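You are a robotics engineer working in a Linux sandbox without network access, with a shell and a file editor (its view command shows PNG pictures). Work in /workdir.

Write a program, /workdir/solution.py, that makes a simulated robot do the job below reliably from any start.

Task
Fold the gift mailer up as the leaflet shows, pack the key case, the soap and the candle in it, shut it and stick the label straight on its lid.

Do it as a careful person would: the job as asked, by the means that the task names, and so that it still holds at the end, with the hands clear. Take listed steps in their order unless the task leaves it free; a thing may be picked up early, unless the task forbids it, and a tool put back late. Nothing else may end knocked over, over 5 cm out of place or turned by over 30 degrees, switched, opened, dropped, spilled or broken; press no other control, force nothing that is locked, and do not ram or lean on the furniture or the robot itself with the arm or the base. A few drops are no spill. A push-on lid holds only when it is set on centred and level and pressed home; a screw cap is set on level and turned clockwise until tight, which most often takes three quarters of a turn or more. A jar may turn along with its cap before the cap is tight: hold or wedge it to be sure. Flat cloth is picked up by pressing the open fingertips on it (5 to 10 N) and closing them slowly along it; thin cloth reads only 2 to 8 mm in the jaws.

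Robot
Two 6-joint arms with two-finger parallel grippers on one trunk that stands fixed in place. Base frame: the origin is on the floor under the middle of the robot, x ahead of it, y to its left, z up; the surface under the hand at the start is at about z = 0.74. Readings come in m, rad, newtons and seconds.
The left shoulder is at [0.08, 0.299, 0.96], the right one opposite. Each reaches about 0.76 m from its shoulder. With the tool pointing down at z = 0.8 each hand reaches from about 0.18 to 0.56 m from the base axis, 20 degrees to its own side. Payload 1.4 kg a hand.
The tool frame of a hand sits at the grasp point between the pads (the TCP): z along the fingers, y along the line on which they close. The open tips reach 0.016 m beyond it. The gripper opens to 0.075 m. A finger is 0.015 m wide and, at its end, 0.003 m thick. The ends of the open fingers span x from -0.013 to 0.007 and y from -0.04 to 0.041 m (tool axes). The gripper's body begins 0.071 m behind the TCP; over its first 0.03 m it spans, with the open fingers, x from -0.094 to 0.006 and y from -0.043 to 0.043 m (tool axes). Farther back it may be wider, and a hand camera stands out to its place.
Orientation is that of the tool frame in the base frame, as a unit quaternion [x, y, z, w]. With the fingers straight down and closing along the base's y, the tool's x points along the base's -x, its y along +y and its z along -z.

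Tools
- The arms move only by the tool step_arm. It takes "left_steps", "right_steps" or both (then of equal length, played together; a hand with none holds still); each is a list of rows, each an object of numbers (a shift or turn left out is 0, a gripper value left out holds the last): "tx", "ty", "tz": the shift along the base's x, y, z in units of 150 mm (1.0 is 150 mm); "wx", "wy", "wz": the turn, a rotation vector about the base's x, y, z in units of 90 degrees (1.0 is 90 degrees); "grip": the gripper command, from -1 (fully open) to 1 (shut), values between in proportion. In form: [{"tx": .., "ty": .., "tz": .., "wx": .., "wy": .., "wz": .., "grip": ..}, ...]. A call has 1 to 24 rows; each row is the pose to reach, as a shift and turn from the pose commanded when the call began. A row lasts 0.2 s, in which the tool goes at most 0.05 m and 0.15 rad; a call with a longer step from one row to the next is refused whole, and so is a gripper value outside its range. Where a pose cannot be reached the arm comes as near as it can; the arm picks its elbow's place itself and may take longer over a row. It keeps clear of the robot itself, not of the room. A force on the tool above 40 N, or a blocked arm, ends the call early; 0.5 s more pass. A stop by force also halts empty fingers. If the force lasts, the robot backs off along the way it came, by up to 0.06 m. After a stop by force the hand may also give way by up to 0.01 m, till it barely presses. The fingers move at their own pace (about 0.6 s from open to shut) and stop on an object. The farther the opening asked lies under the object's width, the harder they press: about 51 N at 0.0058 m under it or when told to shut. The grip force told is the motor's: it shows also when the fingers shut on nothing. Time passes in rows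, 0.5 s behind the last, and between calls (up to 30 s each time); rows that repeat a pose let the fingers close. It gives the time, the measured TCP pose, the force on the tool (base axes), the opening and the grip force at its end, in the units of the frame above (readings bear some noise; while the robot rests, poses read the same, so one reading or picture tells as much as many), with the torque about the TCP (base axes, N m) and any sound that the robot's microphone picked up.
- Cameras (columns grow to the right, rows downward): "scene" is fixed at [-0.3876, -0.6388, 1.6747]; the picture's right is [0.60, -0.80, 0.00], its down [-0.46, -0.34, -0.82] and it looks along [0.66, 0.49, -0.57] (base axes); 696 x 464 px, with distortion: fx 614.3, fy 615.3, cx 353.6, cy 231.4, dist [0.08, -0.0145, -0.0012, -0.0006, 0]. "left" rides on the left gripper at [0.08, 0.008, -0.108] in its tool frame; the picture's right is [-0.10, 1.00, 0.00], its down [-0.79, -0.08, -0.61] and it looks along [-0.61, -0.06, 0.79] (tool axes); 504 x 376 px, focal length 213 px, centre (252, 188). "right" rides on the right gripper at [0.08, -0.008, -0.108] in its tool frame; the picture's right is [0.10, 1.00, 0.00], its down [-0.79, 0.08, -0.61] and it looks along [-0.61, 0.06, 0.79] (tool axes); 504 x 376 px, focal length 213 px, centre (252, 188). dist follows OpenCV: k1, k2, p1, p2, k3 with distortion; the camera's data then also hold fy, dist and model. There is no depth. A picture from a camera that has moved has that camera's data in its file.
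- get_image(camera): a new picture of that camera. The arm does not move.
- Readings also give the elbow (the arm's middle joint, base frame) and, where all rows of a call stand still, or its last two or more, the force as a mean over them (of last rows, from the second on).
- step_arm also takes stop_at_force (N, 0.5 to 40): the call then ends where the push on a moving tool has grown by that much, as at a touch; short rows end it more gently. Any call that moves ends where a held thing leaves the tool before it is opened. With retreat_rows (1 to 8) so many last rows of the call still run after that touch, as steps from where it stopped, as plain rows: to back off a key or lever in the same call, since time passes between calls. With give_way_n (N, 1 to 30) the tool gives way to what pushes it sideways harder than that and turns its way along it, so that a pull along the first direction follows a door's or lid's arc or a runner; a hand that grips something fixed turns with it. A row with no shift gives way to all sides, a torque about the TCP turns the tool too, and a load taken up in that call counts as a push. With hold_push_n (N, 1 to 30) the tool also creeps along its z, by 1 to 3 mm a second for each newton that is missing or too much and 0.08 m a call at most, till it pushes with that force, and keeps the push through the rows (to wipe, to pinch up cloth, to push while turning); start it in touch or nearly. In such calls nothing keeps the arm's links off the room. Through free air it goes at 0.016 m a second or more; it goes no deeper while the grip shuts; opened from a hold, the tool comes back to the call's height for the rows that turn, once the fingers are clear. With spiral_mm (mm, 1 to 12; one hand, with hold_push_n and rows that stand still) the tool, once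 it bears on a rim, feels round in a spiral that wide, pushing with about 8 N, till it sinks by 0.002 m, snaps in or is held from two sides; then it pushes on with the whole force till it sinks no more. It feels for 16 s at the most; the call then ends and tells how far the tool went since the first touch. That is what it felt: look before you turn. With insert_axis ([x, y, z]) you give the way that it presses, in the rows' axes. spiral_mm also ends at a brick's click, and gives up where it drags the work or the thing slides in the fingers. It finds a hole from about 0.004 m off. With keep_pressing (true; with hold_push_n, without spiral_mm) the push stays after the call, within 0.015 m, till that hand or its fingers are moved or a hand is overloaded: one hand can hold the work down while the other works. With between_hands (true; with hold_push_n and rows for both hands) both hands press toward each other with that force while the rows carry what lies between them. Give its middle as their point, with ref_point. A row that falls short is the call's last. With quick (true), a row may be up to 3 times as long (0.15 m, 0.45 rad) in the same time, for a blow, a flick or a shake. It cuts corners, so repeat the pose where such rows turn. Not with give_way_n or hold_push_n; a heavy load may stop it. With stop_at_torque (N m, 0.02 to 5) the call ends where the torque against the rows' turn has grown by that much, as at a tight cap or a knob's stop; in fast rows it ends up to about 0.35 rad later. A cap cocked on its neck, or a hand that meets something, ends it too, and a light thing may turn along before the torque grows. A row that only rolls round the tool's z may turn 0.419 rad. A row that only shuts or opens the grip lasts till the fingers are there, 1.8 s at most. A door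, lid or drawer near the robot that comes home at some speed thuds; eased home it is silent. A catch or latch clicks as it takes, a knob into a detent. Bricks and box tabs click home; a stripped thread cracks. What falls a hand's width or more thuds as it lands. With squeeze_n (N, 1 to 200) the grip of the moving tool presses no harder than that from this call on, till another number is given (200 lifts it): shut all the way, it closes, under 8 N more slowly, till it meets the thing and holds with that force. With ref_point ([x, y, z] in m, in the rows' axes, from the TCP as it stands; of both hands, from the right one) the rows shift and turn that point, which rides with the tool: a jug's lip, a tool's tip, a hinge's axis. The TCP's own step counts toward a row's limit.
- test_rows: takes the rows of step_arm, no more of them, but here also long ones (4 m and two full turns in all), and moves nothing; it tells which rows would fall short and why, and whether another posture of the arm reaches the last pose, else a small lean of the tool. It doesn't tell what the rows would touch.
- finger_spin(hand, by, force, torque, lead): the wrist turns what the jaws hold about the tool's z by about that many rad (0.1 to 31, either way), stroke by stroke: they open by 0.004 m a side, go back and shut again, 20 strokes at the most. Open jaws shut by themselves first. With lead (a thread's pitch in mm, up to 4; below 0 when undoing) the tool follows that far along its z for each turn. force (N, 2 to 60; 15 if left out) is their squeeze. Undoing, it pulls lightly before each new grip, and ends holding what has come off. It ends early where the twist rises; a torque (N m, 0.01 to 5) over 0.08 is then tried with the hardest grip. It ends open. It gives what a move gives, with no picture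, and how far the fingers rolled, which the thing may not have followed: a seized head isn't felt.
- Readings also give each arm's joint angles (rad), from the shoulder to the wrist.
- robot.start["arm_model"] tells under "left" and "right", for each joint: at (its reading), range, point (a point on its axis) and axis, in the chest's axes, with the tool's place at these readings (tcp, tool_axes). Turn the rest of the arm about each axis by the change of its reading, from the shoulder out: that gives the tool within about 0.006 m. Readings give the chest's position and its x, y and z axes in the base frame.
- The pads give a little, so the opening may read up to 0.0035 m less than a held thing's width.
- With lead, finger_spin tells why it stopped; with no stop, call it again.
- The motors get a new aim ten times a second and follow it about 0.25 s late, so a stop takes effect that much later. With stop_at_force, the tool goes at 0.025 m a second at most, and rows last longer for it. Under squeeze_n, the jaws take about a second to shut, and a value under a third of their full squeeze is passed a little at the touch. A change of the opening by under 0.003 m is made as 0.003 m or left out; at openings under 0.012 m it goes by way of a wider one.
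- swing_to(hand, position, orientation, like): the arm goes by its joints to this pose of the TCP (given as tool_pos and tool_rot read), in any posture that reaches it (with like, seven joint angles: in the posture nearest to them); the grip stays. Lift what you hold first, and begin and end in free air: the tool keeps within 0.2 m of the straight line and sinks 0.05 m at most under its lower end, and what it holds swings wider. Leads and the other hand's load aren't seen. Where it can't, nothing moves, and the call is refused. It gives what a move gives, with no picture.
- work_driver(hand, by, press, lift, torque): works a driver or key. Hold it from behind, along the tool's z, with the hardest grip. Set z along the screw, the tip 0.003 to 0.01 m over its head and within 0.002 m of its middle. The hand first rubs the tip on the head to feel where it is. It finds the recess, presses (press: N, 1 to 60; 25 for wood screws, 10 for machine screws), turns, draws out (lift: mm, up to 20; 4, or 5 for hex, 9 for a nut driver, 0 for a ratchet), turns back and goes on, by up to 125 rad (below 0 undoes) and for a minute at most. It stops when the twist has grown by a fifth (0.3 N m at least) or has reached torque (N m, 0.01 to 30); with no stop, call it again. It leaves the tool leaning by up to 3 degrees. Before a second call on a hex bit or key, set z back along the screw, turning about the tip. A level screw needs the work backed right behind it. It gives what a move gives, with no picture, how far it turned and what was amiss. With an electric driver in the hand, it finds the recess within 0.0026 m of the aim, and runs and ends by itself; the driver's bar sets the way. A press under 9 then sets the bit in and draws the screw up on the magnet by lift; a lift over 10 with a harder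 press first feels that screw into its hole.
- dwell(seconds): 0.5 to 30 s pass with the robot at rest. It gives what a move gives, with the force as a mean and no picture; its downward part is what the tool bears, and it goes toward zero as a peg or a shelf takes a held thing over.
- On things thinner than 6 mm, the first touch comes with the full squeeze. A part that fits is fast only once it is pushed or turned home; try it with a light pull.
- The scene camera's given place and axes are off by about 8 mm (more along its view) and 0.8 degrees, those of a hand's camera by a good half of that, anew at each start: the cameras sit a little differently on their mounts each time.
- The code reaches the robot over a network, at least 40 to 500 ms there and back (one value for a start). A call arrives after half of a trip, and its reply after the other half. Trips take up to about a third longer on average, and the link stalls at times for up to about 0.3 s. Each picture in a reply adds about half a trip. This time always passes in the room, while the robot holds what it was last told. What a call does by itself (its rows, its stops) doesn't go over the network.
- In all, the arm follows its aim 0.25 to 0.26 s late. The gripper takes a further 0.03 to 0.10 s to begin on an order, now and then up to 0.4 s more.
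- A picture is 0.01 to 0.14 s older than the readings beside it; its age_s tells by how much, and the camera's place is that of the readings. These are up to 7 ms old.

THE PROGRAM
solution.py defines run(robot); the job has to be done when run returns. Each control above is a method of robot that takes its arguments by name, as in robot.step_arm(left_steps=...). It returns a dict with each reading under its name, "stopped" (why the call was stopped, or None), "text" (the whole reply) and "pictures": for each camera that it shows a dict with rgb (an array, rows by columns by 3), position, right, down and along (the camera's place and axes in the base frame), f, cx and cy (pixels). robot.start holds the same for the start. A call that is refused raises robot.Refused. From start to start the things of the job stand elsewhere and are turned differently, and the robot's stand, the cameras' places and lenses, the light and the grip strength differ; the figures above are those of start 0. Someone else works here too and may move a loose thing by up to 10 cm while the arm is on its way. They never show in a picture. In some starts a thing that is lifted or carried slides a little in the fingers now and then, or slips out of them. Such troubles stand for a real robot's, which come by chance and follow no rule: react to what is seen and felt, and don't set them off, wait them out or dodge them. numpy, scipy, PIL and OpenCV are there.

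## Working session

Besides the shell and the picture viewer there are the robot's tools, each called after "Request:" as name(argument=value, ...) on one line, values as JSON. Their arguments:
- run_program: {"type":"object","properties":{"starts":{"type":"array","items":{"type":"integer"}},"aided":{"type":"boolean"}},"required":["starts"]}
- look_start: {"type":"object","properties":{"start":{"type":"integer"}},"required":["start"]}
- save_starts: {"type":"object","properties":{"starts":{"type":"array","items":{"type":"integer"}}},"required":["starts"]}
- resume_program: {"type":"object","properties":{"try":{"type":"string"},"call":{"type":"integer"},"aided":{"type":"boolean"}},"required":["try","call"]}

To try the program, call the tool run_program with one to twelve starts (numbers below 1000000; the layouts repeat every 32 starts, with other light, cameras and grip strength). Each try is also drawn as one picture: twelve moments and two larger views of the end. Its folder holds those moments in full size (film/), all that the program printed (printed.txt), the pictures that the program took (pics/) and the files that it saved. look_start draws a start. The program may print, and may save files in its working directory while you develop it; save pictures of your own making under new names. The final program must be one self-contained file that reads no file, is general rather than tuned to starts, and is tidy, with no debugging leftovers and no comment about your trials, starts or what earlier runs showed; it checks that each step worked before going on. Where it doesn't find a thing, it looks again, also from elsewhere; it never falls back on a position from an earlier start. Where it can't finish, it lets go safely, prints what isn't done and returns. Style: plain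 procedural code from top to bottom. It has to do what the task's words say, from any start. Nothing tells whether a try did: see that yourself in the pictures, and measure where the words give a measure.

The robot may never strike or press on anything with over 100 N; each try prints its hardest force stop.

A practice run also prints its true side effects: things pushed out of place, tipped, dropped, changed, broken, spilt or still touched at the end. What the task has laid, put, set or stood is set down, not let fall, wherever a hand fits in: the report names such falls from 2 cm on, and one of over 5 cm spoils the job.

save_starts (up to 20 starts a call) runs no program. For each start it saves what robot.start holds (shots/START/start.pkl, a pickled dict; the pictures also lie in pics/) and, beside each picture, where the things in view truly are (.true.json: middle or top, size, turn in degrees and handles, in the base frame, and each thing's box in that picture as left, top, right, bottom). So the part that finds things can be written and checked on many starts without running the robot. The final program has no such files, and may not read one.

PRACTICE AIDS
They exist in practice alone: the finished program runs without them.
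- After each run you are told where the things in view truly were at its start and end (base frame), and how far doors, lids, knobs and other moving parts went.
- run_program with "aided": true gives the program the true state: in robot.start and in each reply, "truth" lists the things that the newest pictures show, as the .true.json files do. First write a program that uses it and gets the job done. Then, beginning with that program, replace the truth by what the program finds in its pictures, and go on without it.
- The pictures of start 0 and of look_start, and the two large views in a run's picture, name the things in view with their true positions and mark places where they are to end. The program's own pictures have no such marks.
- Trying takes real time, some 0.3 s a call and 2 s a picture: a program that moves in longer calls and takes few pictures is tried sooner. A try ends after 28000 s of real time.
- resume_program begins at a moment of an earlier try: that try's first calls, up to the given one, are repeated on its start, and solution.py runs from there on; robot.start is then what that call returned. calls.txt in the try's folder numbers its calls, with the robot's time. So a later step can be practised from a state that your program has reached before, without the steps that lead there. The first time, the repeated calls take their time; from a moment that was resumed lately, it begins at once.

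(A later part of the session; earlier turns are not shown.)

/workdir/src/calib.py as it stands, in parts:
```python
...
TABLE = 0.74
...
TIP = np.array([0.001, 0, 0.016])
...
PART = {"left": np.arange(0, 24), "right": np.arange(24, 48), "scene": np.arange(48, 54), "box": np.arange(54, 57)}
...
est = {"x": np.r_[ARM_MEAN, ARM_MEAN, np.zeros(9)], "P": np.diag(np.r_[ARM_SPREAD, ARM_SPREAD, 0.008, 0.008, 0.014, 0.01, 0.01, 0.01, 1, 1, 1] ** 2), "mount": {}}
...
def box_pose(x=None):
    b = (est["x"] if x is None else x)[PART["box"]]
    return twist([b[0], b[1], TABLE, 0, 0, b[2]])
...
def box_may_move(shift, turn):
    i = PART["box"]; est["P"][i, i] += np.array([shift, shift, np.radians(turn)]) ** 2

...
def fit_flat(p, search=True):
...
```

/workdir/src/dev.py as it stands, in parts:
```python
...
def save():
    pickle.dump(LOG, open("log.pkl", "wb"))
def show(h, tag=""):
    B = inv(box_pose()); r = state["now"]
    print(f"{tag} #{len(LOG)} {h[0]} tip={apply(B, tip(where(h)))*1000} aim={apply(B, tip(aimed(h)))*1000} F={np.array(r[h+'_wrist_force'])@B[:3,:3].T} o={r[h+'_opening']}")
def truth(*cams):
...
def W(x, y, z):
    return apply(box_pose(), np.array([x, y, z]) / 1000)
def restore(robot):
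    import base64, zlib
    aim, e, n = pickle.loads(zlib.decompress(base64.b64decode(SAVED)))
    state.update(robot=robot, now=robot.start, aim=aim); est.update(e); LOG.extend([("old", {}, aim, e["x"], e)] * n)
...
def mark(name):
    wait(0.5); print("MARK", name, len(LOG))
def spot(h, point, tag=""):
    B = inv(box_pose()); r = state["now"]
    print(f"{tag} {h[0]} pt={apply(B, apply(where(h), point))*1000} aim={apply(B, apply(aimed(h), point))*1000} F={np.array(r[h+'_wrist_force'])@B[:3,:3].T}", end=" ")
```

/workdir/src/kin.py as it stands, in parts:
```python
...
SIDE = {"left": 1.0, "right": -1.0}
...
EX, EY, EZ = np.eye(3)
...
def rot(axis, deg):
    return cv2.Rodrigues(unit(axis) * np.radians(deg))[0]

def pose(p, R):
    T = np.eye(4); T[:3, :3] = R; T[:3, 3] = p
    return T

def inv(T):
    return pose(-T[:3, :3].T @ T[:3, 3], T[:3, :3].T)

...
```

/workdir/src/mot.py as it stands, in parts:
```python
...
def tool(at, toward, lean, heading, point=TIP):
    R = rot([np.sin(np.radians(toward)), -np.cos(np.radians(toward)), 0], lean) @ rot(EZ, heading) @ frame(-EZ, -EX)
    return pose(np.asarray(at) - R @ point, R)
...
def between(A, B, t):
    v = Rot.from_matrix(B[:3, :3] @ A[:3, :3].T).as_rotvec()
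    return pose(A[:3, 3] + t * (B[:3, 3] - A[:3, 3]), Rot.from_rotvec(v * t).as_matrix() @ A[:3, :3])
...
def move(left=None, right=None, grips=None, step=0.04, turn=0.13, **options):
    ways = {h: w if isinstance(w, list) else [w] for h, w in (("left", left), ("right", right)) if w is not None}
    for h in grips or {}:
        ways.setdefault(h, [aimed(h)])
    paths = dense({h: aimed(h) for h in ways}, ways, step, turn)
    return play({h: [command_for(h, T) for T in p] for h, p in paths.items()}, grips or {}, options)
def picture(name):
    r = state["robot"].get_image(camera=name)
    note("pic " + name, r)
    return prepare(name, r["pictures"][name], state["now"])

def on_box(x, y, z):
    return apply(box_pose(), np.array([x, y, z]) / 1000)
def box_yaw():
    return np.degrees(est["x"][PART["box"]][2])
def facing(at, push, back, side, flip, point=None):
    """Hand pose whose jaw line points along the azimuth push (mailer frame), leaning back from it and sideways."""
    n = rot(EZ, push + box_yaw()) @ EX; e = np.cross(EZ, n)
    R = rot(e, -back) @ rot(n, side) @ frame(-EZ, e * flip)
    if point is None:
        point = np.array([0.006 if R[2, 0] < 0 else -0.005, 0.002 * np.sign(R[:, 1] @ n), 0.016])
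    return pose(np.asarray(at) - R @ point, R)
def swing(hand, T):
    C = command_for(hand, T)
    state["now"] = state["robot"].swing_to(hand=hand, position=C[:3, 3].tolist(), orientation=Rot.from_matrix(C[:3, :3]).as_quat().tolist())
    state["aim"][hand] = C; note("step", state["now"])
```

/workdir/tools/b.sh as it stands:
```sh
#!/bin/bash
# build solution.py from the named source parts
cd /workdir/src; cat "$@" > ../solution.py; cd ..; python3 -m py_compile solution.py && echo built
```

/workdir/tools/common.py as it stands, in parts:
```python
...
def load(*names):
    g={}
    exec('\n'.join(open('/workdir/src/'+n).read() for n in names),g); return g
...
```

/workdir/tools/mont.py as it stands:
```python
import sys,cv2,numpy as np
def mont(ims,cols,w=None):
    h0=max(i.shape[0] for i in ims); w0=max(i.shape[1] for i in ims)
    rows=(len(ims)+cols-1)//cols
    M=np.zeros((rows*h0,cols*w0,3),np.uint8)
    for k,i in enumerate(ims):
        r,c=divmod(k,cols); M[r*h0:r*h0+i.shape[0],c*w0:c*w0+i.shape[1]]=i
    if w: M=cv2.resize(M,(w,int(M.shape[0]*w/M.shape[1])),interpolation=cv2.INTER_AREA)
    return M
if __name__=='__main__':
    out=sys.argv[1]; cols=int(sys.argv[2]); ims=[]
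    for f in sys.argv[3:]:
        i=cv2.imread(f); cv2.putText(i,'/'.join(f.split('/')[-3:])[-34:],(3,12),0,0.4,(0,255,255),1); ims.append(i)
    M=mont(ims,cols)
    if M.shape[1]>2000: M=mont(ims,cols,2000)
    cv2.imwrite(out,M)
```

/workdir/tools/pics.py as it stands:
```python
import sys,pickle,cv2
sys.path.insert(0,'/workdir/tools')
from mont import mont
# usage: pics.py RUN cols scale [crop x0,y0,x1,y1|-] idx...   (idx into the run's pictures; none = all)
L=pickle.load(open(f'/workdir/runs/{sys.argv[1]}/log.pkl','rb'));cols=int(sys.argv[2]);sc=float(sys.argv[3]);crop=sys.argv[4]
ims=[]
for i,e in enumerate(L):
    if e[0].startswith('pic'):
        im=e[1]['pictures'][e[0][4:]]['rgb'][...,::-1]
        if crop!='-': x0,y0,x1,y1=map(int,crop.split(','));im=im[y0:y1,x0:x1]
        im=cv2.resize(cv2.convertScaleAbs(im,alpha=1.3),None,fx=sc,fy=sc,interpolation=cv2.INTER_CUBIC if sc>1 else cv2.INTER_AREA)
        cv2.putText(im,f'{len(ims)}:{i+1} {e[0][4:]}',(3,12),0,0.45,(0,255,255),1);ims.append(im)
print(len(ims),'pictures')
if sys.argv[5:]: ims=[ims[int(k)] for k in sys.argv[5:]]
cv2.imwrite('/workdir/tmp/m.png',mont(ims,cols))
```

Request:
resume_program(try="013_start9", call=36, aided=true)

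```text
start 9: the program ran to its end; ended at 130 s after 96 calls; force stops 0; side effects: gift box back is still touched; picture: runs/018_start9/film.png
truly, at the start (base frame, m): gift mailer middle [0.353, 0.012, 0.741], turned -91.0 degrees; key case middle [0.653, 0.314, 0.748], turned 112.0 degrees; gift mailer inside top [0.357, 0.012, 0.743], turned -91.0 degrees; soap middle [0.425, 0.365, 0.748], turned 13.0 degrees; candle middle [0.485, 0.252, 0.749], turned -59.0 degrees; label middle [0.29, -0.354, 0.815], turned -105.0 degrees; label feeder middle [0.327, -0.364, 0.777], turned -105.0 degrees; gift mailer left inner wall middle [0.359, 0.21, 0.741], turned to -0.0 degrees (shut 90.0, open 0.0); gift mailer left wall top middle [0.358, 0.173, 0.741], turned to -0.0 degrees (shut 90.0, open 0.0); gift mailer left outer wall middle [0.357, 0.135, 0.741], turned to -0.0 degrees (shut 90.0, open 0.0); gift mailer left front ear middle [0.272, 0.122, 0.741], turned to -0.0 degrees (shut 90.0, open 0.0); gift mailer left back ear middle [0.441, 0.118, 0.741], turned to 0.0 degrees (shut 90.0, open 0.0); gift mailer front wall middle [0.268, 0.014, 0.741], turned to 0.0 degrees (shut 90.0, open 0.0); gift mailer left lid wing middle [0.526, 0.11, 0.741], turned to 0.0 degrees (shut 90.0, open 0.0); gift mailer back wall middle [0.44, 0.01, 0.741], turned to -0.0 degrees (shut 90.0, open 0.0); gift mailer right inner wall middle [0.348, -0.186, 0.741], turned to -0.0 degrees (shut 90.0, open 0.0)
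truly, at the end (base frame, m): gift mailer middle [0.409, -0.009, 0.742], turned -85.0 degrees; key case middle [0.653, 0.314, 0.748], turned 112.0 degrees; gift mailer inside top [0.413, -0.009, 0.743], turned -85.0 degrees; soap middle [0.425, 0.365, 0.748], turned 13.0 degrees; candle middle [0.485, 0.252, 0.749], turned -59.0 degrees; label middle [0.29, -0.354, 0.815], turned -105.0 degrees; gift mailer left outer wall middle [0.398, 0.113, 0.742], turned to 0.6 degrees (shut 90.0, open 0.0); gift mailer right front ear middle [0.335, -0.124, 0.742], turned to 0.0 degrees (shut 90.0, open 0.0); gift mailer front wall middle [0.324, -0.017, 0.742], turned to 1.1 degrees (shut 90.0, open 0.0); gift mailer left back ear middle [0.483, 0.106, 0.742], turned to 0.2 degrees (shut 90.0, open 0.0); gift mailer left wall top middle [0.394, 0.151, 0.742], turned to -0.0 degrees (shut 90.0, open 0.0); gift mailer back wall middle [0.495, -0.001, 0.741], turned to 0.0 degrees (shut 90.0, open 0.0); gift mailer left front ear middle [0.315, 0.09, 0.742], turned to 0.0 degrees (shut 90.0, open 0.0); gift mailer left inner wall middle [0.391, 0.188, 0.743], turned to -0.0 degrees (shut 90.0, open 0.0); gift mailer right outer wall middle [0.42, -0.132, 0.742], turned to -0.0 degrees (shut 90.0, open 0.0); gift mailer left lid wing middle [0.569, 0.108, 0.742], turned to 0.1 degrees (shut 90.0, open 0.0)
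truly, parts that move: gift mailer left inner wall turns from 90 (shut) to 0 (open) degrees: -0 at the start, -0 to -0 on the way, -0 at the end; gift mailer left wall top turns from 90 (shut) to 0 (open) degrees: -0 at the start, -0 to -0 on the way, -0 at the end; gift mailer left outer wall turns from 90 (shut) to 0 (open) degrees: -0 at the start, -0 to 0.9 on the way, 0.6 at the end; gift mailer left front ear turns from 90 (shut) to 0 (open) degrees: -0 at the start, -0 to -0 on the way, 0 at the end; gift mailer left back ear turns from 90 (shut) to 0 (open) degrees: 0 at the start, 0 to 0.2 on the way, 0.2 at the end; gift mailer front wall turns from 90 (shut) to 0 (open) degrees: 0 at the start, 0 to 1.5 on the way, 1.1 at the end; gift mailer left lid wing turns from 90 (shut) to 0 (open) degrees: 0 at the start, 0 to 0.1 on the way, 0.1 at the end; gift mailer back wall turns from 90 (shut) to 0 (open) degrees: -0 at the start, -0 to 4.7 on the way, 0 at the end
2] o=0.0749
dragged #45 l tip=[-16.8  59.8   2.5] aim=[-16.8  69.7   0. ] F=[4.4 2.4 4.2] o=0.0749
   truth [0.389, 0.005, 0.741] -91.0 0 {}
(np.float64(144.56028537348965), np.float64(0.9326470024096106), 15.874000976013098) [391.7   1.3 -90.9]
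MARK pinned 54
22 3 -106
 r pt=[  60.7 -125.7    1.8] aim=[  60. -125.    0.] F=[ 0.7 -1.4  6.3]  r pt=[  64.2 -113.2    2.2] aim=[  60. -106.    0.] F=[ 0.1 -1.8  1.8] 
 r pt=[  64.5 -112.9    3.2] aim=[  60. -106.    3.] F=[ 0.  -1.4 -2.6]    truth [0.398, -0.002, 0.742] -89.0 0 {}
 r pt=[  62.3 -111.     7.2] aim=[  60. -106.    7.] F=[-0.9 -0.8 -1. ]    truth [0.399, -0.003, 0.742] -89.0 1 {'bw': 0.7}
 r pt=[  59.4 -108.6   14.2] aim=[  60. -106.   14.] F=[ 0.5 -0.4 -1.1]    truth [0.399, -0.003, 0.742] -89.0 1 {'bw': 0.7}
35 3 -110
 r pt=[  61.1 -126.     1.8] aim=[  60. -125.    0.] F=[ 0.2 -2.6  6.6]  r pt=[  62.9 -116.3    1.9] aim=[  60. -110.    0.] F=[ 0.6 -2.6  2. ] 
 r pt=[  63.  -116.2    4.6] aim=[  60. -110.    3.] F=[-0.1 -0.5 -1.7]    truth [0.401, -0.004, 0.743] -88.0 2 {'bw': 1.7}
 r pt=[  63.  -115.9    7.9] aim=[  60. -110.    7.] F=[ 0.5 -0.7 -1.8]    truth [0.402, -0.004, 0.744] -88.0 3 {'bw': 2.6, 'fw': 0.6, 'low': 0.6}
 r pt=[  62.7 -115.2   15.4] aim=[  60. -110.   14.] F=[ 0.3 -0.7 -2.6]    truth [0.402, -0.005, 0.746] -88.0 5 {'bw': 4.7, 'fw': 1.5, 'low': 0.9}
22 0 -106
 r pt=[  59.9 -124.9    1.1] aim=[  60. -125.    0.] F=[ 1.  -1.9  4.1]  r pt=[  62.8 -117.6    0.9] aim=[  60. -106.   -1.] F=[ 1.1 -6.7  6.6] 
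 r pt=[  63.5 -116.1    2.6] aim=[  60. -106.    3.] F=[-0.1 -1.6 -0.9]    truth [0.405, -0.006, 0.742] -87.0 0 {'low': 0.5}
 r pt=[  63.9 -115.7    6.5] aim=[  60. -106.    7.] F=[ 0.8 -3.1 -1.8]    truth [0.405, -0.007, 0.743] -87.0 2 {'bw': 1.6, 'low': 0.5}
 r pt=[  64.2 -114.6   13.5] aim=[  60. -106.   14.] F=[-0.3 -1.2 -1.6]    truth [0.406, -0.007, 0.745] -86.0 3 {'bw': 3.4, 'fw': 1.0, 'low': 0.6}
12 2 -106
 r pt=[  59.3 -125.4    0.6] aim=[  60. -125.    0.] F=[ 0.3 -1.7  6.1]  r pt=[  62.7 -116.7    1.1] aim=[  60. -106.    0.] F=[ 1.8 -3.8  5. ] 
 r pt=[  63.1 -116.1    2.3] aim=[  60. -106.    3.] F=[ 0.8 -2.6 -1.2]    truth [0.408, -0.009, 0.742] -85.0 0 {'fw': 0.9, 'low': 0.5}
 r pt=[  63.2 -115.9    5.6] aim=[  60. -106.    7.] F=[ 1.3 -1.  -2.2]    truth [0.409, -0.009, 0.743] -85.0 1 {'bw': 1.4, 'fw': 0.9, 'low': 0.5}
 r pt=[  63.1 -115.1   13.7] aim=[  60. -106.   14.] F=[-1.2 -0.6 -2.3]    truth [0.409, -0.009, 0.745] -85.0 4 {'bw': 4.0, 'fw': 1.2, 'low': 0.7}
```

```bash
cd /workdir && cat > tools/tr.py <<'E'
import sys; sys.path.insert(0,'/workdir/tools')
from common import *
# usage: tr.py RUN hand from to : true tip in base frame (mm, z over table), aim, force
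g=load('kin.py','calib.py'); from scipy.spatial.transform import Rotation as Rot
np.set_printoptions(precision=1)
L=pickle.load(open(f'/workdir/runs/{sys.argv[1]}/log.pkl','rb'));h=sys.argv[2]
for i in range(int(sys.argv[3])-1,min(len(L),int(sys.argv[4]))):
    e=L[i]
    if e[0]!='step': continue
    r=e[1];g['est']['x']=e[3];B=g['inv'](g['box_pose']())
    T=g['pose'](r[h+'_tool_pos'],Rot.from_quat(r[h+'_tool_rot']).as_matrix());q=g['ik'](h,T);qa=g['ik'](h,e[2][h])
    P=lambda q:g['apply'](B,g['apply'](g['true_tool'](h,q),g['TIP']))*1000
    print(i+1,r['time'],P(q),P(qa),'F',B[:3,:3]@r[h+'_wrist_force'],'dq',np.degrees(q-qa),r[h+'_opening'],r['stopped'] or '')
E
python3 tools/tr.py 018_start9 left 40 76; python3 tools/pics.py 018_start9 3 1 - 2 5 9
```

```text
41 50.3 [-19.6   1.   61.8] [-20.   0.  60.] F [-0.7 -0.3  0.8] dq [-0.1 -0.4  0.3 -0.4 -0.1 -0.5] 0.0749 
43 52.8 [-19.5   0.2   2.1] [-20.   0.   0.] F [-2.6 -1.7  6.2] dq [ 0.  -0.5  0.3 -0.2 -0.1 -0.3] 0.0749 
45 57.7 [-16.8  59.8   2.5] [-16.8  69.7   0. ] F [4.4 2.4 4.2] dq [ 0.2 -0.3  0.5  1.5 -1.3 -0. ] 0.0749 
47 58.7 [-19.6  -0.3  26.9] [-20.   0.  30.] F [-1.1 -2.4 -1.4] dq [-0.1  0.4  0.1 -0.3 -0.4 -0.1] 0.0749 
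48 59.7 [-18.9  -0.6  78.8] [-20.   0.  80.] F [ 2.9  5.  -0.9] dq [ 0.1 -0.1  0.5 -0.5 -0.2 -0.1] 0.0749 
51 63.1 [-60.7  24.9  39. ] [-60.  25.  40.] F [ 1.4  3.6 -1. ] dq [-0.   0.   0.2 -0.3  0.2  0.2] 0.0749 
53 64.9 [-55.2  29.   10.3] [-60.  25.  -1.] F [-5.8 -7.  22.4] dq [-0.  -1.2 -0.4  0.4 -0.8  0.4] 0.0742 
54 66.1 [-55.1  29.   10.3] [-60.  25.  -1.] F [-5.1 -5.7 22.3] dq [ 0.  -1.2 -0.4  0.4 -0.8  0.4] 0.0742 
56 69.6 [-54.8  29.1  10.3] [-60.  25.  -1.] F [-5.  -5.4 20.6] dq [-0.1 -1.1 -0.6  0.4 -1.1  0.4] 0.0742 
57 70.5 [-54.7  29.2  10.3] [-60.  25.  -1.] F [-4.8 -4.7 21.2] dq [-0.1 -1.1 -0.6  0.4 -1.1  0.4] 0.0746 
60 72.9 [-57.   26.8  10.4] [-62.4  22.4  -0.8] F [-6.  -5.1 21.4] dq [-0.  -1.2 -0.5  0.2 -1.   0.4] 0.0746 
62 77.8 [-56.2  28.1  10.4] [-62.4  22.4  -0.8] F [-4.4 -4.4 19.9] dq [-0.1 -1.1 -0.5 -0.2 -1.2  0.3] 0.0746 
64 79.1 [-56.1  28.2  10.4] [-62.4  22.4  -0.8] F [-4.6 -3.3 19.5] dq [-0.1 -1.  -0.6 -0.1 -1.2  0.3] 0.0746 
67 80.6 [-56.   28.4  10.4] [-62.4  22.4  -0.8] F [-4.3 -4.5 19.6] dq [-0.1 -1.1 -0.5 -0.3 -1.2  0.3] 0.0746 
70 82.5 [-56.   28.4  10.4] [-62.4  22.4  -0.8] F [-4.1 -5.4 19.7] dq [-0.1 -1.1 -0.5 -0.3 -1.2  0.3] 0.0746 
73 83.9 [-55.9  28.5  10.4] [-62.4  22.4  -0.8] F [-4.8 -4.1 20.2] dq [-0.  -1.  -0.5 -0.3 -1.1  0.3] 0.0746 
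75 85.2 [-55.8  28.6  10.4] [-62.4  22.4  -0.8] F [-4.5 -3.4 19. ] dq [-0.  -1.  -0.6 -0.3 -1.1  0.3] 0.0746 
76 86.1 [-55.8  28.6  10.4] [-62.4  22.4  -0.8] F [-4.2 -4.  18.6] dq [-0.  -1.  -0.6 -0.3 -1.1  0.3] 0.0746 
18 pictures
```

View /workdir/tmp/m.png

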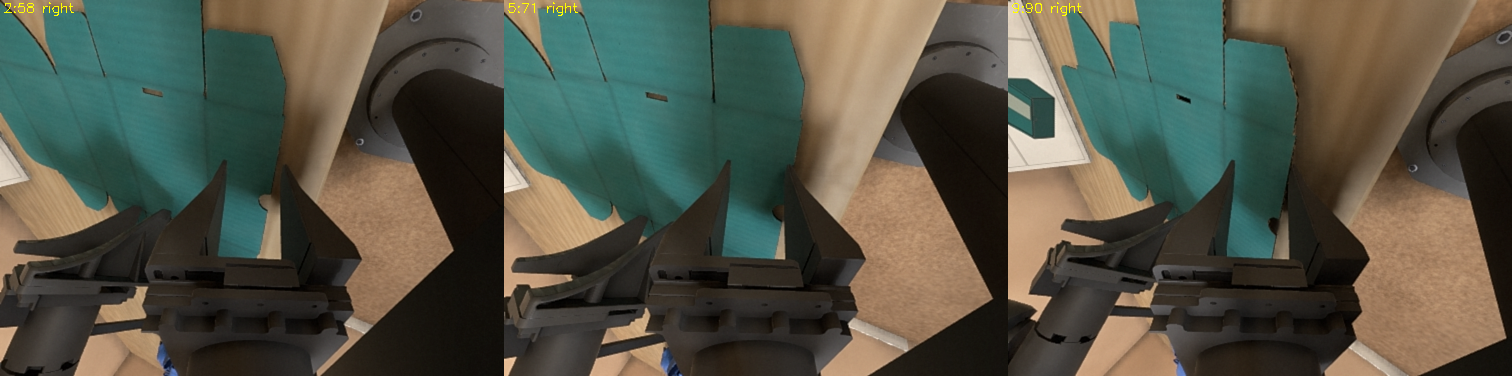

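```bash
cd /workdir && cat > src/p2.py <<'E'
def run(robot):
  try:
    restore(robot); fit_flat(picture("right"))
    move(right=tool(W(200,-100,150),90,20,0))
    T = lambda y, z: tool(on_box(20, y, z), 0, 0, box_yaw() + 90)
    y = -20
    move(left=T(y, 60), grips={"left": -1}); move(left=[T(y, 10), T(y, 0)], step=0.01)
    for n, d, step in ((2, 30, .003), (6, -30, .003), (6, 30, .01), (12, -30, .005), (4, 45, 0.002)):
        y += d; move(left=T(y, 0), step=step, hold_push_n=n); spot("left", TIP, f"{n} {d}"); truth("left")
    move(left=T(y, 30)); swing("left", T(y, 80)); box_may_move(0.03, 3)
    print(fit_flat(truth("left")), est["x"][PART["box"]] * [1000, 1000, 57.3])
    P = lambda z: tool(W(-40, 0, z), -80, 35, -60)
    move(left=P(40), grips={"left": 1}); move(left=P(1), step=0.01); show("left"); mark("pinned")
    for back, push, y in ((22, 3, -108), (12, 2, -106), (30, 0, -106)):
        R0 = facing(np.zeros(3), 90, back, 0, -1, np.zeros(3))[:3, :3]
        pt = np.array([0.001, -0.02 * np.sign(R0[0, 1]), 0.016])
        R = lambda p: facing(p, 90, back, 0, -1, pt)
        move(right=R(W(60, -126, 40)), grips={"right": -0.067}); swing("right", R(W(60, -126, 25))); box_may_move(0.002, 1); fit_flat(picture("right"))
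        move(right=R(W(60, -125, 0)), step=0.005); print(back, push, y)
        if push: move(right=R(W(60, y, 0)), step=0.001, hold_push_n=push)
        else: move(right=R(W(60, -115, 0)), step=0.001, hold_push_n=1); move(right=R(W(60, y, -1)), step=0.002)
        spot("right", pt); print()
        for z in (4, 12):
            move(right=R(W(60, y, z)), step=0.002); spot("right", pt); truth("right")
        move(right=R(W(60, -130, 20)))
  finally: save()
E
tools/b.sh kin.py calib.py mot.py dev.py saved.py p2.py
```

```text
built
```

Request:
resume_program(try="013_start9", call=36, aided=true)

```text
start 9: the program ran to its end; ended at 123 s after 81 calls; force stops 0; side effects: gift box is still touched; picture: runs/019_start9/film.png
truly, at the start (base frame, m): gift mailer middle [0.353, 0.012, 0.741], turned -91.0 degrees; key case middle [0.653, 0.314, 0.748], turned 112.0 degrees; gift mailer inside top [0.357, 0.012, 0.743], turned -91.0 degrees; soap middle [0.425, 0.365, 0.748], turned 13.0 degrees; candle middle [0.485, 0.252, 0.749], turned -59.0 degrees; label middle [0.29, -0.354, 0.815], turned -105.0 degrees; label feeder middle [0.327, -0.364, 0.777], turned -105.0 degrees; gift mailer left inner wall middle [0.359, 0.21, 0.741], turned to -0.0 degrees (shut 90.0, open 0.0); gift mailer left wall top middle [0.358, 0.173, 0.741], turned to -0.0 degrees (shut 90.0, open 0.0); gift mailer left outer wall middle [0.357, 0.135, 0.741], turned to -0.0 degrees (shut 90.0, open 0.0); gift mailer left front ear middle [0.272, 0.122, 0.741], turned to -0.0 degrees (shut 90.0, open 0.0); gift mailer left back ear middle [0.441, 0.118, 0.741], turned to 0.0 degrees (shut 90.0, open 0.0); gift mailer front wall middle [0.268, 0.014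, 0.741], turned to 0.0 degrees (shut 90.0, open 0.0); gift mailer left lid wing middle [0.526, 0.11, 0.741], turned to 0.0 degrees (shut 90.0, open 0.0); gift mailer back wall middle [0.44, 0.01, 0.741], turned to -0.0 degrees (shut 90.0, open 0.0); gift mailer right inner wall middle [0.348, -0.186, 0.741], turned to -0.0 degrees (shut 90.0, open 0.0)
truly, at the end (base frame, m): gift mailer middle [0.389, 0.007, 0.741], turned -81.0 degrees; key case middle [0.653, 0.314, 0.748], turned 112.0 degrees; gift mailer inside top [0.393, 0.007, 0.743], turned -81.0 degrees; soap middle [0.425, 0.365, 0.748], turned 13.0 degrees; candle middle [0.485, 0.252, 0.749], turned -59.0 degrees; label middle [0.29, -0.354, 0.815], turned -105.0 degrees; gift mailer left outer wall middle [0.37, 0.128, 0.741], turned to 0.0 degrees (shut 90.0, open 0.0); gift mailer front wall middle [0.304, -0.007, 0.742], turned to 0.1 degrees (shut 90.0, open 0.0); gift mailer right front ear middle [0.322, -0.113, 0.742], turned to 0.0 degrees (shut 90.0, open 0.0); gift mailer left front ear middle [0.289, 0.1, 0.742], turned to 0.0 degrees (shut 90.0, open 0.0); gift mailer back wall middle [0.474, 0.02, 0.741], turned to -0.0 degrees (shut 90.0, open 0.0); gift mailer left back ear middle [0.456, 0.126, 0.742], turned to 0.0 degrees (shut 90.0, open 0.0); gift mailer left wall top middle [0.364, 0.166, 0.742], turned to 0.0 degrees (shut 90.0, open 0.0); gift mailer left inner wall middle [0.358, 0.202, 0.742], turned to -0.0 degrees (shut 90.0, open 0.0); gift mailer right outer wall middle [0.408, -0.115, 0.741], turned to 0.0 degrees (shut 90.0, open 0.0); gift mailer right back ear middle [0.489, -0.087, 0.742], turned to 0.0 degrees (shut 90.0, open 0.0)
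truly, parts that move: gift mailer left inner wall turns from 90 (shut) to 0 (open) degrees: -0 at the start, -0 to -0 on the way, -0 at the end; gift mailer left wall top turns from 90 (shut) to 0 (open) degrees: -0 at the start, -0 to -0 on the way, 0 at the end; gift mailer left outer wall turns from 90 (shut) to 0 (open) degrees: -0 at the start, -0 to 0.1 on the way, 0 at the end; gift mailer left front ear turns from 90 (shut) to 0 (open) degrees: -0 at the start, -0 to -0 on the way, 0 at the end; gift mailer left back ear turns from 90 (shut) to 0 (open) degrees: 0 at the start, 0 to 0 on the way, 0 at the end; gift mailer front wall turns from 90 (shut) to 0 (open) degrees: 0 at the start, 0 to 0.4 on the way, 0.1 at the end; gift mailer left lid wing turns from 90 (shut) to 0 (open) degrees: 0 at the start, 0 to 0 on the way, 0 at the end; gift mailer back wall turns from 90 (shut) to 0 (open) degrees: -0 at the start, -0 to -0 on the way, -0 at the end
2 30 l pt=[19.4  4.3  2.1] aim=[20. 10.  0.] F=[-2.5 -5.   3.3]    truth [0.367, 0.009, 0.741] -91.0 0 {}
6 -30 l pt=[21.4 -4.7  2. ] aim=[ 20. -20.   0.] F=[ 1.3  5.  11.1]    truth [0.364, 0.008, 0.741] -91.0 0 {}
6 30 l pt=[19.4  2.5  2.2] aim=[20. 10.  0.] F=[-1.  -4.6  3.2]    truth [0.365, 0.008, 0.741] -91.0 0 {}
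12 -30 l pt=[21.1 -2.7  1.1] aim=[ 20. -20.   0.] F=[ 0.8  6.4 16.6]    truth [0.365, 0.008, 0.741] -91.0 0 {}
4 45 l pt=[18.7 13.6  2.1] aim=[20. 25.  0.] F=[-1.7 -4.4  4.6]    truth [0.371, 0.008, 0.741] -90.0 0 {}
   truth [0.372, 0.008, 0.742] -90.0 0 {}
(np.float64(161.48999845350278), np.float64(0.9072471823230494), 1.9470408791862899) [373.3   4.6 -90.4]
 #66 l tip=[-39.1   0.4   4.8] aim=[-40.   0.   1.] F=[-2.4 -2.   6.7] o=0.0
MARK pinned 67
22 3 -108
 r pt=[  63.5 -114.1    2.1] aim=[  60. -108.    0.] F=[ 1.4 -2.6  0.1] 
 r pt=[  62.  -112.4    4.7] aim=[  60. -108.    4.] F=[-1.4 -0.   0.1]    truth [0.376, 0.007, 0.741] -88.0 0 {}
 r pt=[  60.2 -110.9   11.8] aim=[  60. -108.   12.] F=[ 0.1 -0.1 -1. ]    truth [0.376, 0.007, 0.741] -88.0 0 {}
12 2 -106
 r pt=[  63.5 -114.3    1.5] aim=[  60. -106.    0.] F=[ 1.9 -2.9  1.1] 
 r pt=[  63.5 -112.7    3.9] aim=[  60. -106.    4.] F=[ 0.6 -1.4 -1.4]    truth [0.381, 0.007, 0.741] -86.0 0 {}
 r pt=[  59.9 -107.4   12.1] aim=[  60. -106.   12.] F=[-1.4  0.4 -1. ]    truth [0.381, 0.007, 0.741] -86.0 0 {}
30 0 -106
 r pt=[  60.8 -108.2    2.2] aim=[  60. -106.   -1.] F=[-0.7 -0.3  2.5] 
 r pt=[  59.7 -107.8    5.4] aim=[  60. -106.    4.] F=[-1.3  0.6 -0.7]    truth [0.389, 0.007, 0.741] -81.0 0 {}
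 r pt=[  59.7 -107.8   14.2] aim=[  60. -106.   12.] F=[-0.5  0.3 -1.3]    truth [0.389, 0.007, 0.741] -81.0 0 {}
```

```bash
cd /workdir && head -c 1100 runs/019_start9/printed.txt
```

```text
2 30 l pt=[19.4  4.3  2.1] aim=[20. 10.  0.] F=[-2.5 -5.   3.3]    truth [0.367, 0.009, 0.741] -91.0 0 {}
6 -30 l pt=[21.4 -4.7  2. ] aim=[ 20. -20.   0.] F=[ 1.3  5.  11.1]    truth [0.364, 0.008, 0.741] -91.0 0 {}
6 30 l pt=[19.4  2.5  2.2] aim=[20. 10.  0.] F=[-1.  -4.6  3.2]    truth [0.365, 0.008, 0.741] -91.0 0 {}
12 -30 l pt=[21.1 -2.7  1.1] aim=[ 20. -20.   0.] F=[ 0.8  6.4 16.6]    truth [0.365, 0.008, 0.741] -91.0 0 {}
4 45 l pt=[18.7 13.6  2.1] aim=[20. 25.  0.] F=[-1.7 -4.4  4.6]    truth [0.371, 0.008, 0.741] -90.0 0 {}
   truth [0.372, 0.008, 0.742] -90.0 0 {}
(np.float64(161.48999845350278), np.float64(0.9072471823230494), 1.9470408791862899) [373.3   4.6 -90.4]
 #66 l tip=[-39.1   0.4   4.8] aim=[-40.   0.   1.] F=[-2.4 -2.   6.7] o=0.0
MARK pinned 67
22 3 -108
 r pt=[  63.5 -114.1    2.1] aim=[  60. -108.    0.] F=[ 1.4 -2.6  0.1] 
 r pt=[  62.  -112.4    4.7] aim=[  60. -108.    4.] F=[-1.4 -0.   0.1]    truth [0.376, 0.007, 0.741] -88.0 0 {}
 r pt=[  60.2 -110.9   11.8] aim=[  60. -108.   12.] F=[ 0.1 -0.1 -1. ]    truth [0.376, 0.007, 0.741] -88.0 0 {}
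12 2 -106
 
```

```bash
cd /workdir
cat > src/p2.py <<'E'
def carry(goal, yaw):
    B = box_pose(); G = pose([*goal, TABLE], rot(EZ, yaw))
    T = lambda h, z, x=112: tool(on_box(-x * SIDE[h], 125, z), -50 * SIDE[h], 20, 0)
    both = lambda f: {h: f(h) for h in SIDE}
    move(**both(lambda h: T(h, 50)), grips=both(lambda h: 1)); move(**both(lambda h: [T(h, 10), T(h, 0)]), step=0.01); show("left"); show("right")
    move(**both(lambda h: [between(B, G, t) @ inv(B) @ T(h, 0, 108) for t in np.linspace(0, 1, 6)]), step=0.004, turn=0.04, hold_push_n=1)
    est["x"][PART["box"]] = [*goal, np.radians(yaw)]; box_may_move(0.01, 2); show("left"); show("right")
    move(**both(lambda h: T(h, 30)))
    for h in SIDE: swing(h, T(h, 80))
def run(robot):
  try:
    restore(robot); fit_flat(picture("right"))
    move(right=tool(W(200,-100,150),90,20,0))
    carry([0.40, 0.0], -90)
    print(fit_flat(truth("left")), est["x"][PART["box"]] * [1000, 1000, 57.3])
    P = lambda z: tool(W(15, 30, z), -70, 40, 0)
    move(left=P(40), right=tool(W(100,-130,100),60,20,90)); move(left=P(0), step=0.01); show("left"); mark("pinned")
    for back, push, y in ((22, 3, -108), (12, 2, -106), (30, 0, -106)):
        R0 = facing(np.zeros(3), 90, back, 0, -1, np.zeros(3))[:3, :3]
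        pt = np.array([0.001, -0.02 * np.sign(R0[0, 1]), 0.016])
        R = lambda p: facing(p, 90, back, 0, -1, pt)
        move(right=R(W(28, -126, 40)), grips={"right": -0.067}); swing("right", R(W(28, -126, 25))); box_may_move(0.002, 1); fit_flat(picture("right"))
        move(right=R(W(28, -125, 0)), step=0.005); print(back, push, y)
        if push: move(right=R(W(28, y, 0)), step=0.001, hold_push_n=push)
        else: move(right=R(W(28, -115, 0)), step=0.001, hold_push_n=1); move(right=R(W(28, y, -1)), step=0.002)
        spot("right", pt); print()
        for z in (4, 12):
            move(right=R(W(28, y, z)), step=0.002); spot("right", pt); truth("right")
        move(right=R(W(28, -130, 20)))
  finally: save()
E
tools/b.sh kin.py calib.py mot.py dev.py saved.py p2.py
```

```text
built
```

Request:
resume_program(try="013_start9", call=36, aided=true)

```text
start 9: the program ran to its end; ended at 110 s after 69 calls; force stops 0; side effects: gift box is still touched; picture: runs/020_start9/film.png
truly, at the start (base frame, m): gift mailer middle [0.353, 0.012, 0.741], turned -91.0 degrees; key case middle [0.653, 0.314, 0.748], turned 112.0 degrees; gift mailer inside top [0.357, 0.012, 0.743], turned -91.0 degrees; soap middle [0.425, 0.365, 0.748], turned 13.0 degrees; candle middle [0.485, 0.252, 0.749], turned -59.0 degrees; label middle [0.29, -0.354, 0.815], turned -105.0 degrees; label feeder middle [0.327, -0.364, 0.777], turned -105.0 degrees; gift mailer left inner wall middle [0.359, 0.21, 0.741], turned to -0.0 degrees (shut 90.0, open 0.0); gift mailer left wall top middle [0.358, 0.173, 0.741], turned to -0.0 degrees (shut 90.0, open 0.0); gift mailer left outer wall middle [0.357, 0.135, 0.741], turned to -0.0 degrees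 (shut 90.0, open 0.0); gift mailer left front ear middle [0.272, 0.122, 0.741], turned to -0.0 degrees (shut 90.0, open 0.0); gift mailer left back ear middle [0.441, 0.118, 0.741], turned to 0.0 degrees (shut 90.0, open 0.0); gift mailer front wall middle [0.268, 0.014, 0.741], turned to 0.0 degrees (shut 90.0, open 0.0); gift mailer left lid wing middle [0.526, 0.11, 0.741], turned to 0.0 degrees (shut 90.0, open 0.0); gift mailer back wall middle [0.44, 0.01, 0.741], turned to -0.0 degrees (shut 90.0, open 0.0); gift mailer right inner wall middle [0.348, -0.186, 0.741], turned to -0.0 degrees (shut 90.0, open 0.0)
truly, at the end (base frame, m): gift mailer middle [0.395, -0.002, 0.741], turned -89.0 degrees; key case middle [0.653, 0.314, 0.748], turned 112.0 degrees; gift mailer inside top [0.399, -0.002, 0.743], turned -89.0 degrees; candle middle [0.485, 0.252, 0.749], turned -59.0 degrees; label middle [0.29, -0.354, 0.815], turned -105.0 degrees; gift mailer front wall middle [0.309, -0.004, 0.742], turned to 0.0 degrees (shut 90.0, open 0.0); gift mailer back wall middle [0.481, 0.0, 0.741], turned to 0.0 degrees (shut 90.0, open 0.0); gift mailer right front ear middle [0.313, -0.112, 0.742], turned to 0.0 degrees (shut 90.0, open 0.0); gift mailer left outer wall middle [0.392, 0.121, 0.742], turned to 0.0 degrees (shut 90.0, open 0.0); gift mailer left back ear middle [0.477, 0.107, 0.742], turned to 0.0 degrees (shut 90.0, open 0.0); gift mailer right outer wall middle [0.398, -0.125, 0.741], turned to 0.0 degrees (shut 90.0, open 0.0); gift mailer right back ear middle [0.482, -0.108, 0.742], turned to 0.0 degrees (shut 90.0, open 0.0); gift mailer left front ear middle [0.308, 0.103, 0.742], turned to 0.0 degrees (shut 90.0, open 0.0); gift mailer lid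 middle [0.566, 0.002, 0.742], turned to 0.0 degrees (shut 90.0, open 0.0); gift mailer left wall top middle [0.392, 0.159, 0.742], turned to 0.0 degrees (shut 90.0, open 0.0); gift mailer right wall top middle [0.399, -0.163, 0.741], turned to 0.0 degrees (shut 90.0, open 0.0)
truly, parts that move: gift mailer left inner wall turns from 90 (shut) to 0 (open) degrees: -0 at the start, -0 to -0 on the way, 0 at the end; gift mailer left wall top turns from 90 (shut) to 0 (open) degrees: -0 at the start, -0 to -0 on the way, 0 at the end; gift mailer left outer wall turns from 90 (shut) to 0 (open) degrees: -0 at the start, -0 to -0 on the way, 0 at the end; gift mailer left front ear turns from 90 (shut) to 0 (open) degrees: -0 at the start, -0 to -0 on the way, 0 at the end; gift mailer left back ear turns from 90 (shut) to 0 (open) degrees: 0 at the start, 0 to 0 on the way, 0 at the end; gift mailer front wall turns from 90 (shut) to 0 (open) degrees: 0 at the start, 0 to 0.1 on the way, 0 at the end; gift mailer left lid wing turns from 90 (shut) to 0 (open) degrees: 0 at the start, 0 to 0 on the way, -0 at the end; gift mailer back wall turns from 90 (shut) to 0 (open) degrees: -0 at the start, -0 to -0 on the way, 0 at the end
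 #43 l tip=[-110.9  124.7    1. ] aim=[-112.  125.    0.] F=[-1.5 -3.7  4.4] o=0.0
 #43 r tip=[111.8 125.1   1.3] aim=[112. 125.  -0.] F=[ 1.7 -1.6  3.7] o=0.0
 #45 l tip=[-107.8  121.7    3.9] aim=[-108.  125.    0.] F=[-0.4 -4.2  0.6] o=0.0
 #45 r tip=[108.2 122.2   4.3] aim=[108. 125.  -0.] F=[ 0.8 -2.9  3.5] o=0.0
   truth [0.378, 0.006, 0.742] -91.0 0 {}
(np.float64(121.24864003817592), np.float64(0.9048405972998204), 4.829957464152108) [380.3   3.5 -91.1]
 #54 l tip=[17.9 31.1  3.3] aim=[15. 30.  0.] F=[-2.9 -2.3  5.7] o=0.0
MARK pinned 55
22 3 -108
 r pt=[  29.2 -116.4    1.6] aim=[  28. -108.    0.] F=[ 3.3 -8.2  1.9] 
 r pt=[  30.2 -117.     3.7] aim=[  28. -108.    4.] F=[ 0.7 -4.3 -0.3]    truth [0.389, 0.001, 0.741] -91.0 0 {}
 r pt=[  28.6 -111.2   13.6] aim=[  28. -108.   12.] F=[-1.2  1.2 -1. ]    truth [0.388, 0.0, 0.741] -91.0 0 {}
12 2 -106
 r pt=[  37.4 -115.     4.4] aim=[  28. -106.    0.] F=[ 3.8 -3.9  2.1] 
 r pt=[  37.1 -113.1    6.8] aim=[  28. -106.    4.] F=[ 2.5 -1.  -0.2]    truth [0.387, 0.0, 0.741] -90.0 0 {}
 r pt=[  33.8 -110.5   13.3] aim=[  28. -106.   12.] F=[ 1.6 -1.1 -1.6]    truth [0.387, 0.0, 0.741] -90.0 0 {}
30 0 -106
 r pt=[  29.4 -109.2    2.1] aim=[  28. -106.   -1.] F=[-2.4 -3.3  5.1] 
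 r pt=[  28.4 -108.9    5. ] aim=[  28. -106.    4.] F=[-2.2 -0.1 -0.3]    truth [0.395, -0.002, 0.741] -89.0 0 {}
 r pt=[  26.8 -108.6   12.3] aim=[  28. -106.   12.] F=[-0.4  0.3 -1.2]    truth [0.395, -0.002, 0.741] -89.0 0 {}
```

```bash
cd /workdir && python3 - <<'E'
import pickle,numpy as np
np.set_printoptions(precision=1,suppress=True)
L=pickle.load(open('runs/020_start9/log.pkl','rb'))
for i,e in enumerate(L):
    if i<48 or e[0] in('old','test') or i>74: continue
    t=[k for k in e[1].get('truth',[]) if k['name']=='gift mailer']
    print(i+1,e[0],e[3][54:57]*[1000,1000,57.3],t and (t[0]['centre'],t[0]['yaw']))
E
python3 tools/tr.py 020_start9 left 52 74;python3 tools/tr.py 020_start9 right 56 74; python3 tools/pics.py 020_start9 3 3 180,110,340,230 2 3 4
```

```text
49 step [400.   0. -90.] ([0.378, 0.006, 0.742], -91.0)
50 pic left [400.   0. -90.] ([0.378, 0.006, 0.742], -91.0)
52 step [380.3   3.5 -91.1] ([0.378, 0.006, 0.742], -91.0)
54 step [380.3   3.5 -91.1] ([0.38, 0.003, 0.741], -91.0)
55 step [380.3   3.5 -91.1] ([0.38, 0.003, 0.741], -91.0)
57 step [380.3   3.5 -91.1] ([0.38, 0.003, 0.741], -91.0)
58 step [380.3   3.5 -91.1] ([0.38, 0.003, 0.741], -91.0)
59 pic right [380.3   3.5 -91.1] ([0.38, 0.003, 0.741], -91.0)
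61 step [380.9   0.7 -90.5] ([0.381, 0.002, 0.741], -91.0)
63 step [380.9   0.7 -90.5] ([0.389, 0.001, 0.741], -91.0)
65 step [380.9   0.7 -90.5] ([0.389, 0.001, 0.741], -91.0)
66 pic right [380.9   0.7 -90.5] ([0.389, 0.001, 0.741], -91.0)
68 step [380.9   0.7 -90.5] ([0.388, 0.0, 0.741], -91.0)
69 pic right [380.9   0.7 -90.5] ([0.388, 0.0, 0.741], -91.0)
71 step [380.9   0.7 -90.5] ([0.387, 0.0, 0.741], -91.0)
73 step [380.9   0.7 -90.5] ([0.387, 0.0, 0.741], -91.0)
74 step [380.9   0.7 -90.5] ([0.387, 0.0, 0.741], -91.0)
75 pic right [380.9   0.7 -90.5] ([0.387, 0.0, 0.741], -91.0)
52 64.4 [12.7 30.9 39.7] [15. 30. 40.] F [ 0.5  1.6 -2.2] dq [-0.2 -0.1 -0.   0.4  0.3 -0.2] 0.0 
54 66.3 [17.9 31.1  3.3] [15. 30.  0.] F [-2.9 -2.3  5.7] dq [-0.  -0.1 -0.1 -0.5 -0.8  0.1] 0.0 
55 67.5 [17.9 31.1  3.4] [15. 30.  0.] F [-3.2 -1.6  5.9] dq [-0.  -0.1 -0.1 -0.5 -0.8  0.1] 0.0 
57 68.9 [18.1 31.1  3.4] [15. 30.  0.] F [-1.4 -1.   5.1] dq [-0.  -0.1 -0.1 -0.6 -0.9  0.2] 0.0 
58 69.8 [18.1 31.1  3.4] [15. 30.  0.] F [-2.2 -1.8  5.9] dq [-0.  -0.1 -0.1 -0.6 -0.9  0.2] 0.0 
61 72.3 [15.9 31.1  3.7] [12.7 29.2  0.1] F [-2.9 -1.4  2.6] dq [-0.  -0.1 -0.  -1.1 -1.  -1. ] 0.0 
63 76.8 [15.8 41.9  4.6] [12.7 29.2  0.1] F [-1.4  2.   0.7] dq [-0.1 -0.  -0.2 -3.   0.5 -1.4] 0.0 
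65 78.0 [15.8 42.1  4.6] [12.7 29.2  0.1] F [-2.9  2.3  1.8] dq [-0.1 -0.  -0.2 -3.   0.6 -1.2] 0.0 
68 80.0 [15.8 40.4  4.3] [12.7 29.2  0.1] F [-1.4  0.5  2.8] dq [-0.1 -0.  -0.2 -2.5  0.6 -0.3] 0.0 
71 81.3 [15.9 40.2  4.1] [12.7 29.2  0.1] F [-0.5  0.9  2.8] dq [-0.1  0.  -0.2 -2.4  0.6 -0.2] 0.0 
73 82.6 [15.9 40.1  4.1] [12.7 29.2  0.1] F [-1.5  0.5  3.3] dq [-0.1  0.  -0.2 -2.4  0.6 -0.2] 0.0 
74 83.5 [15.9 40.   4.1] [12.7 29.2  0.1] F [-0.4  1.9  3.6] dq [-0.1  0.  -0.3 -2.3  0.6 -0.2] 0.0 
57 68.9 [  27.9 -107.2   47.6] [  28.  -107.5   47.5] F [ 2.2 -1.4  0.5] dq [ 0.  -0.2  0.3 -0.4  0.1 -0.4] 0.0399 
58 69.8 [  28.  -107.4   33.3] [  28.  -107.5   32.5] F [-0.4  0.4  1.6] dq [ 0.  -0.2  0.2 -0.1  0.  -0.2] 0.0399 
61 72.3 [  24.4 -105.3   10.4] [  28.  -106.5    7.5] F [ 0.2 -2.7  4.6] dq [ 0.2 -0.4 -0.1 -0.3  0.3  0.3] 0.0399 
63 76.8 [ 28.6 -97.6   8.5] [ 28.  -89.5   7.5] F [ 3.3 -8.2  1.9] dq [ 0.6 -0.4 -0.1  1.8 -1.3 -0.7] 0.0396 
65 78.0 [ 29.5 -98.2  10.6] [ 28.  -89.5  11.5] F [ 0.7 -4.3 -0.3] dq [ 0.7 -0.2  0.1  1.5 -1.2 -0.7] 0.0396 
68 80.0 [ 28.5 -92.6  21. ] [ 28.  -89.5  19.5] F [-1.2  1.2 -1. ] dq [ 0.2 -0.5  0.2  0.5 -0.4 -0. ] 0.0399 
71 81.3 [  29.  -113.4   29.5] [  28.  -111.5   27.5] F [-0.7  0.3 -2.5] dq [ 0.3 -0.6  0.4  0.2  0.1  0.2] 0.0399 
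73 82.6 [  29.9 -107.7   47.4] [  28.  -106.4   44.2] F [ 0.6 -0.8 -0.1] dq [ 0.1 -0.8  0.4  0.4  0.2  0.3] 0.0399 
74 83.5 [  27.4 -106.4   29.8] [  28.  -106.4   29.2] F [-0.   0.2  1.7] dq [ 0.1 -0.  -0.1  0.1  0.2  0.3] 0.0399 
11 pictures
```

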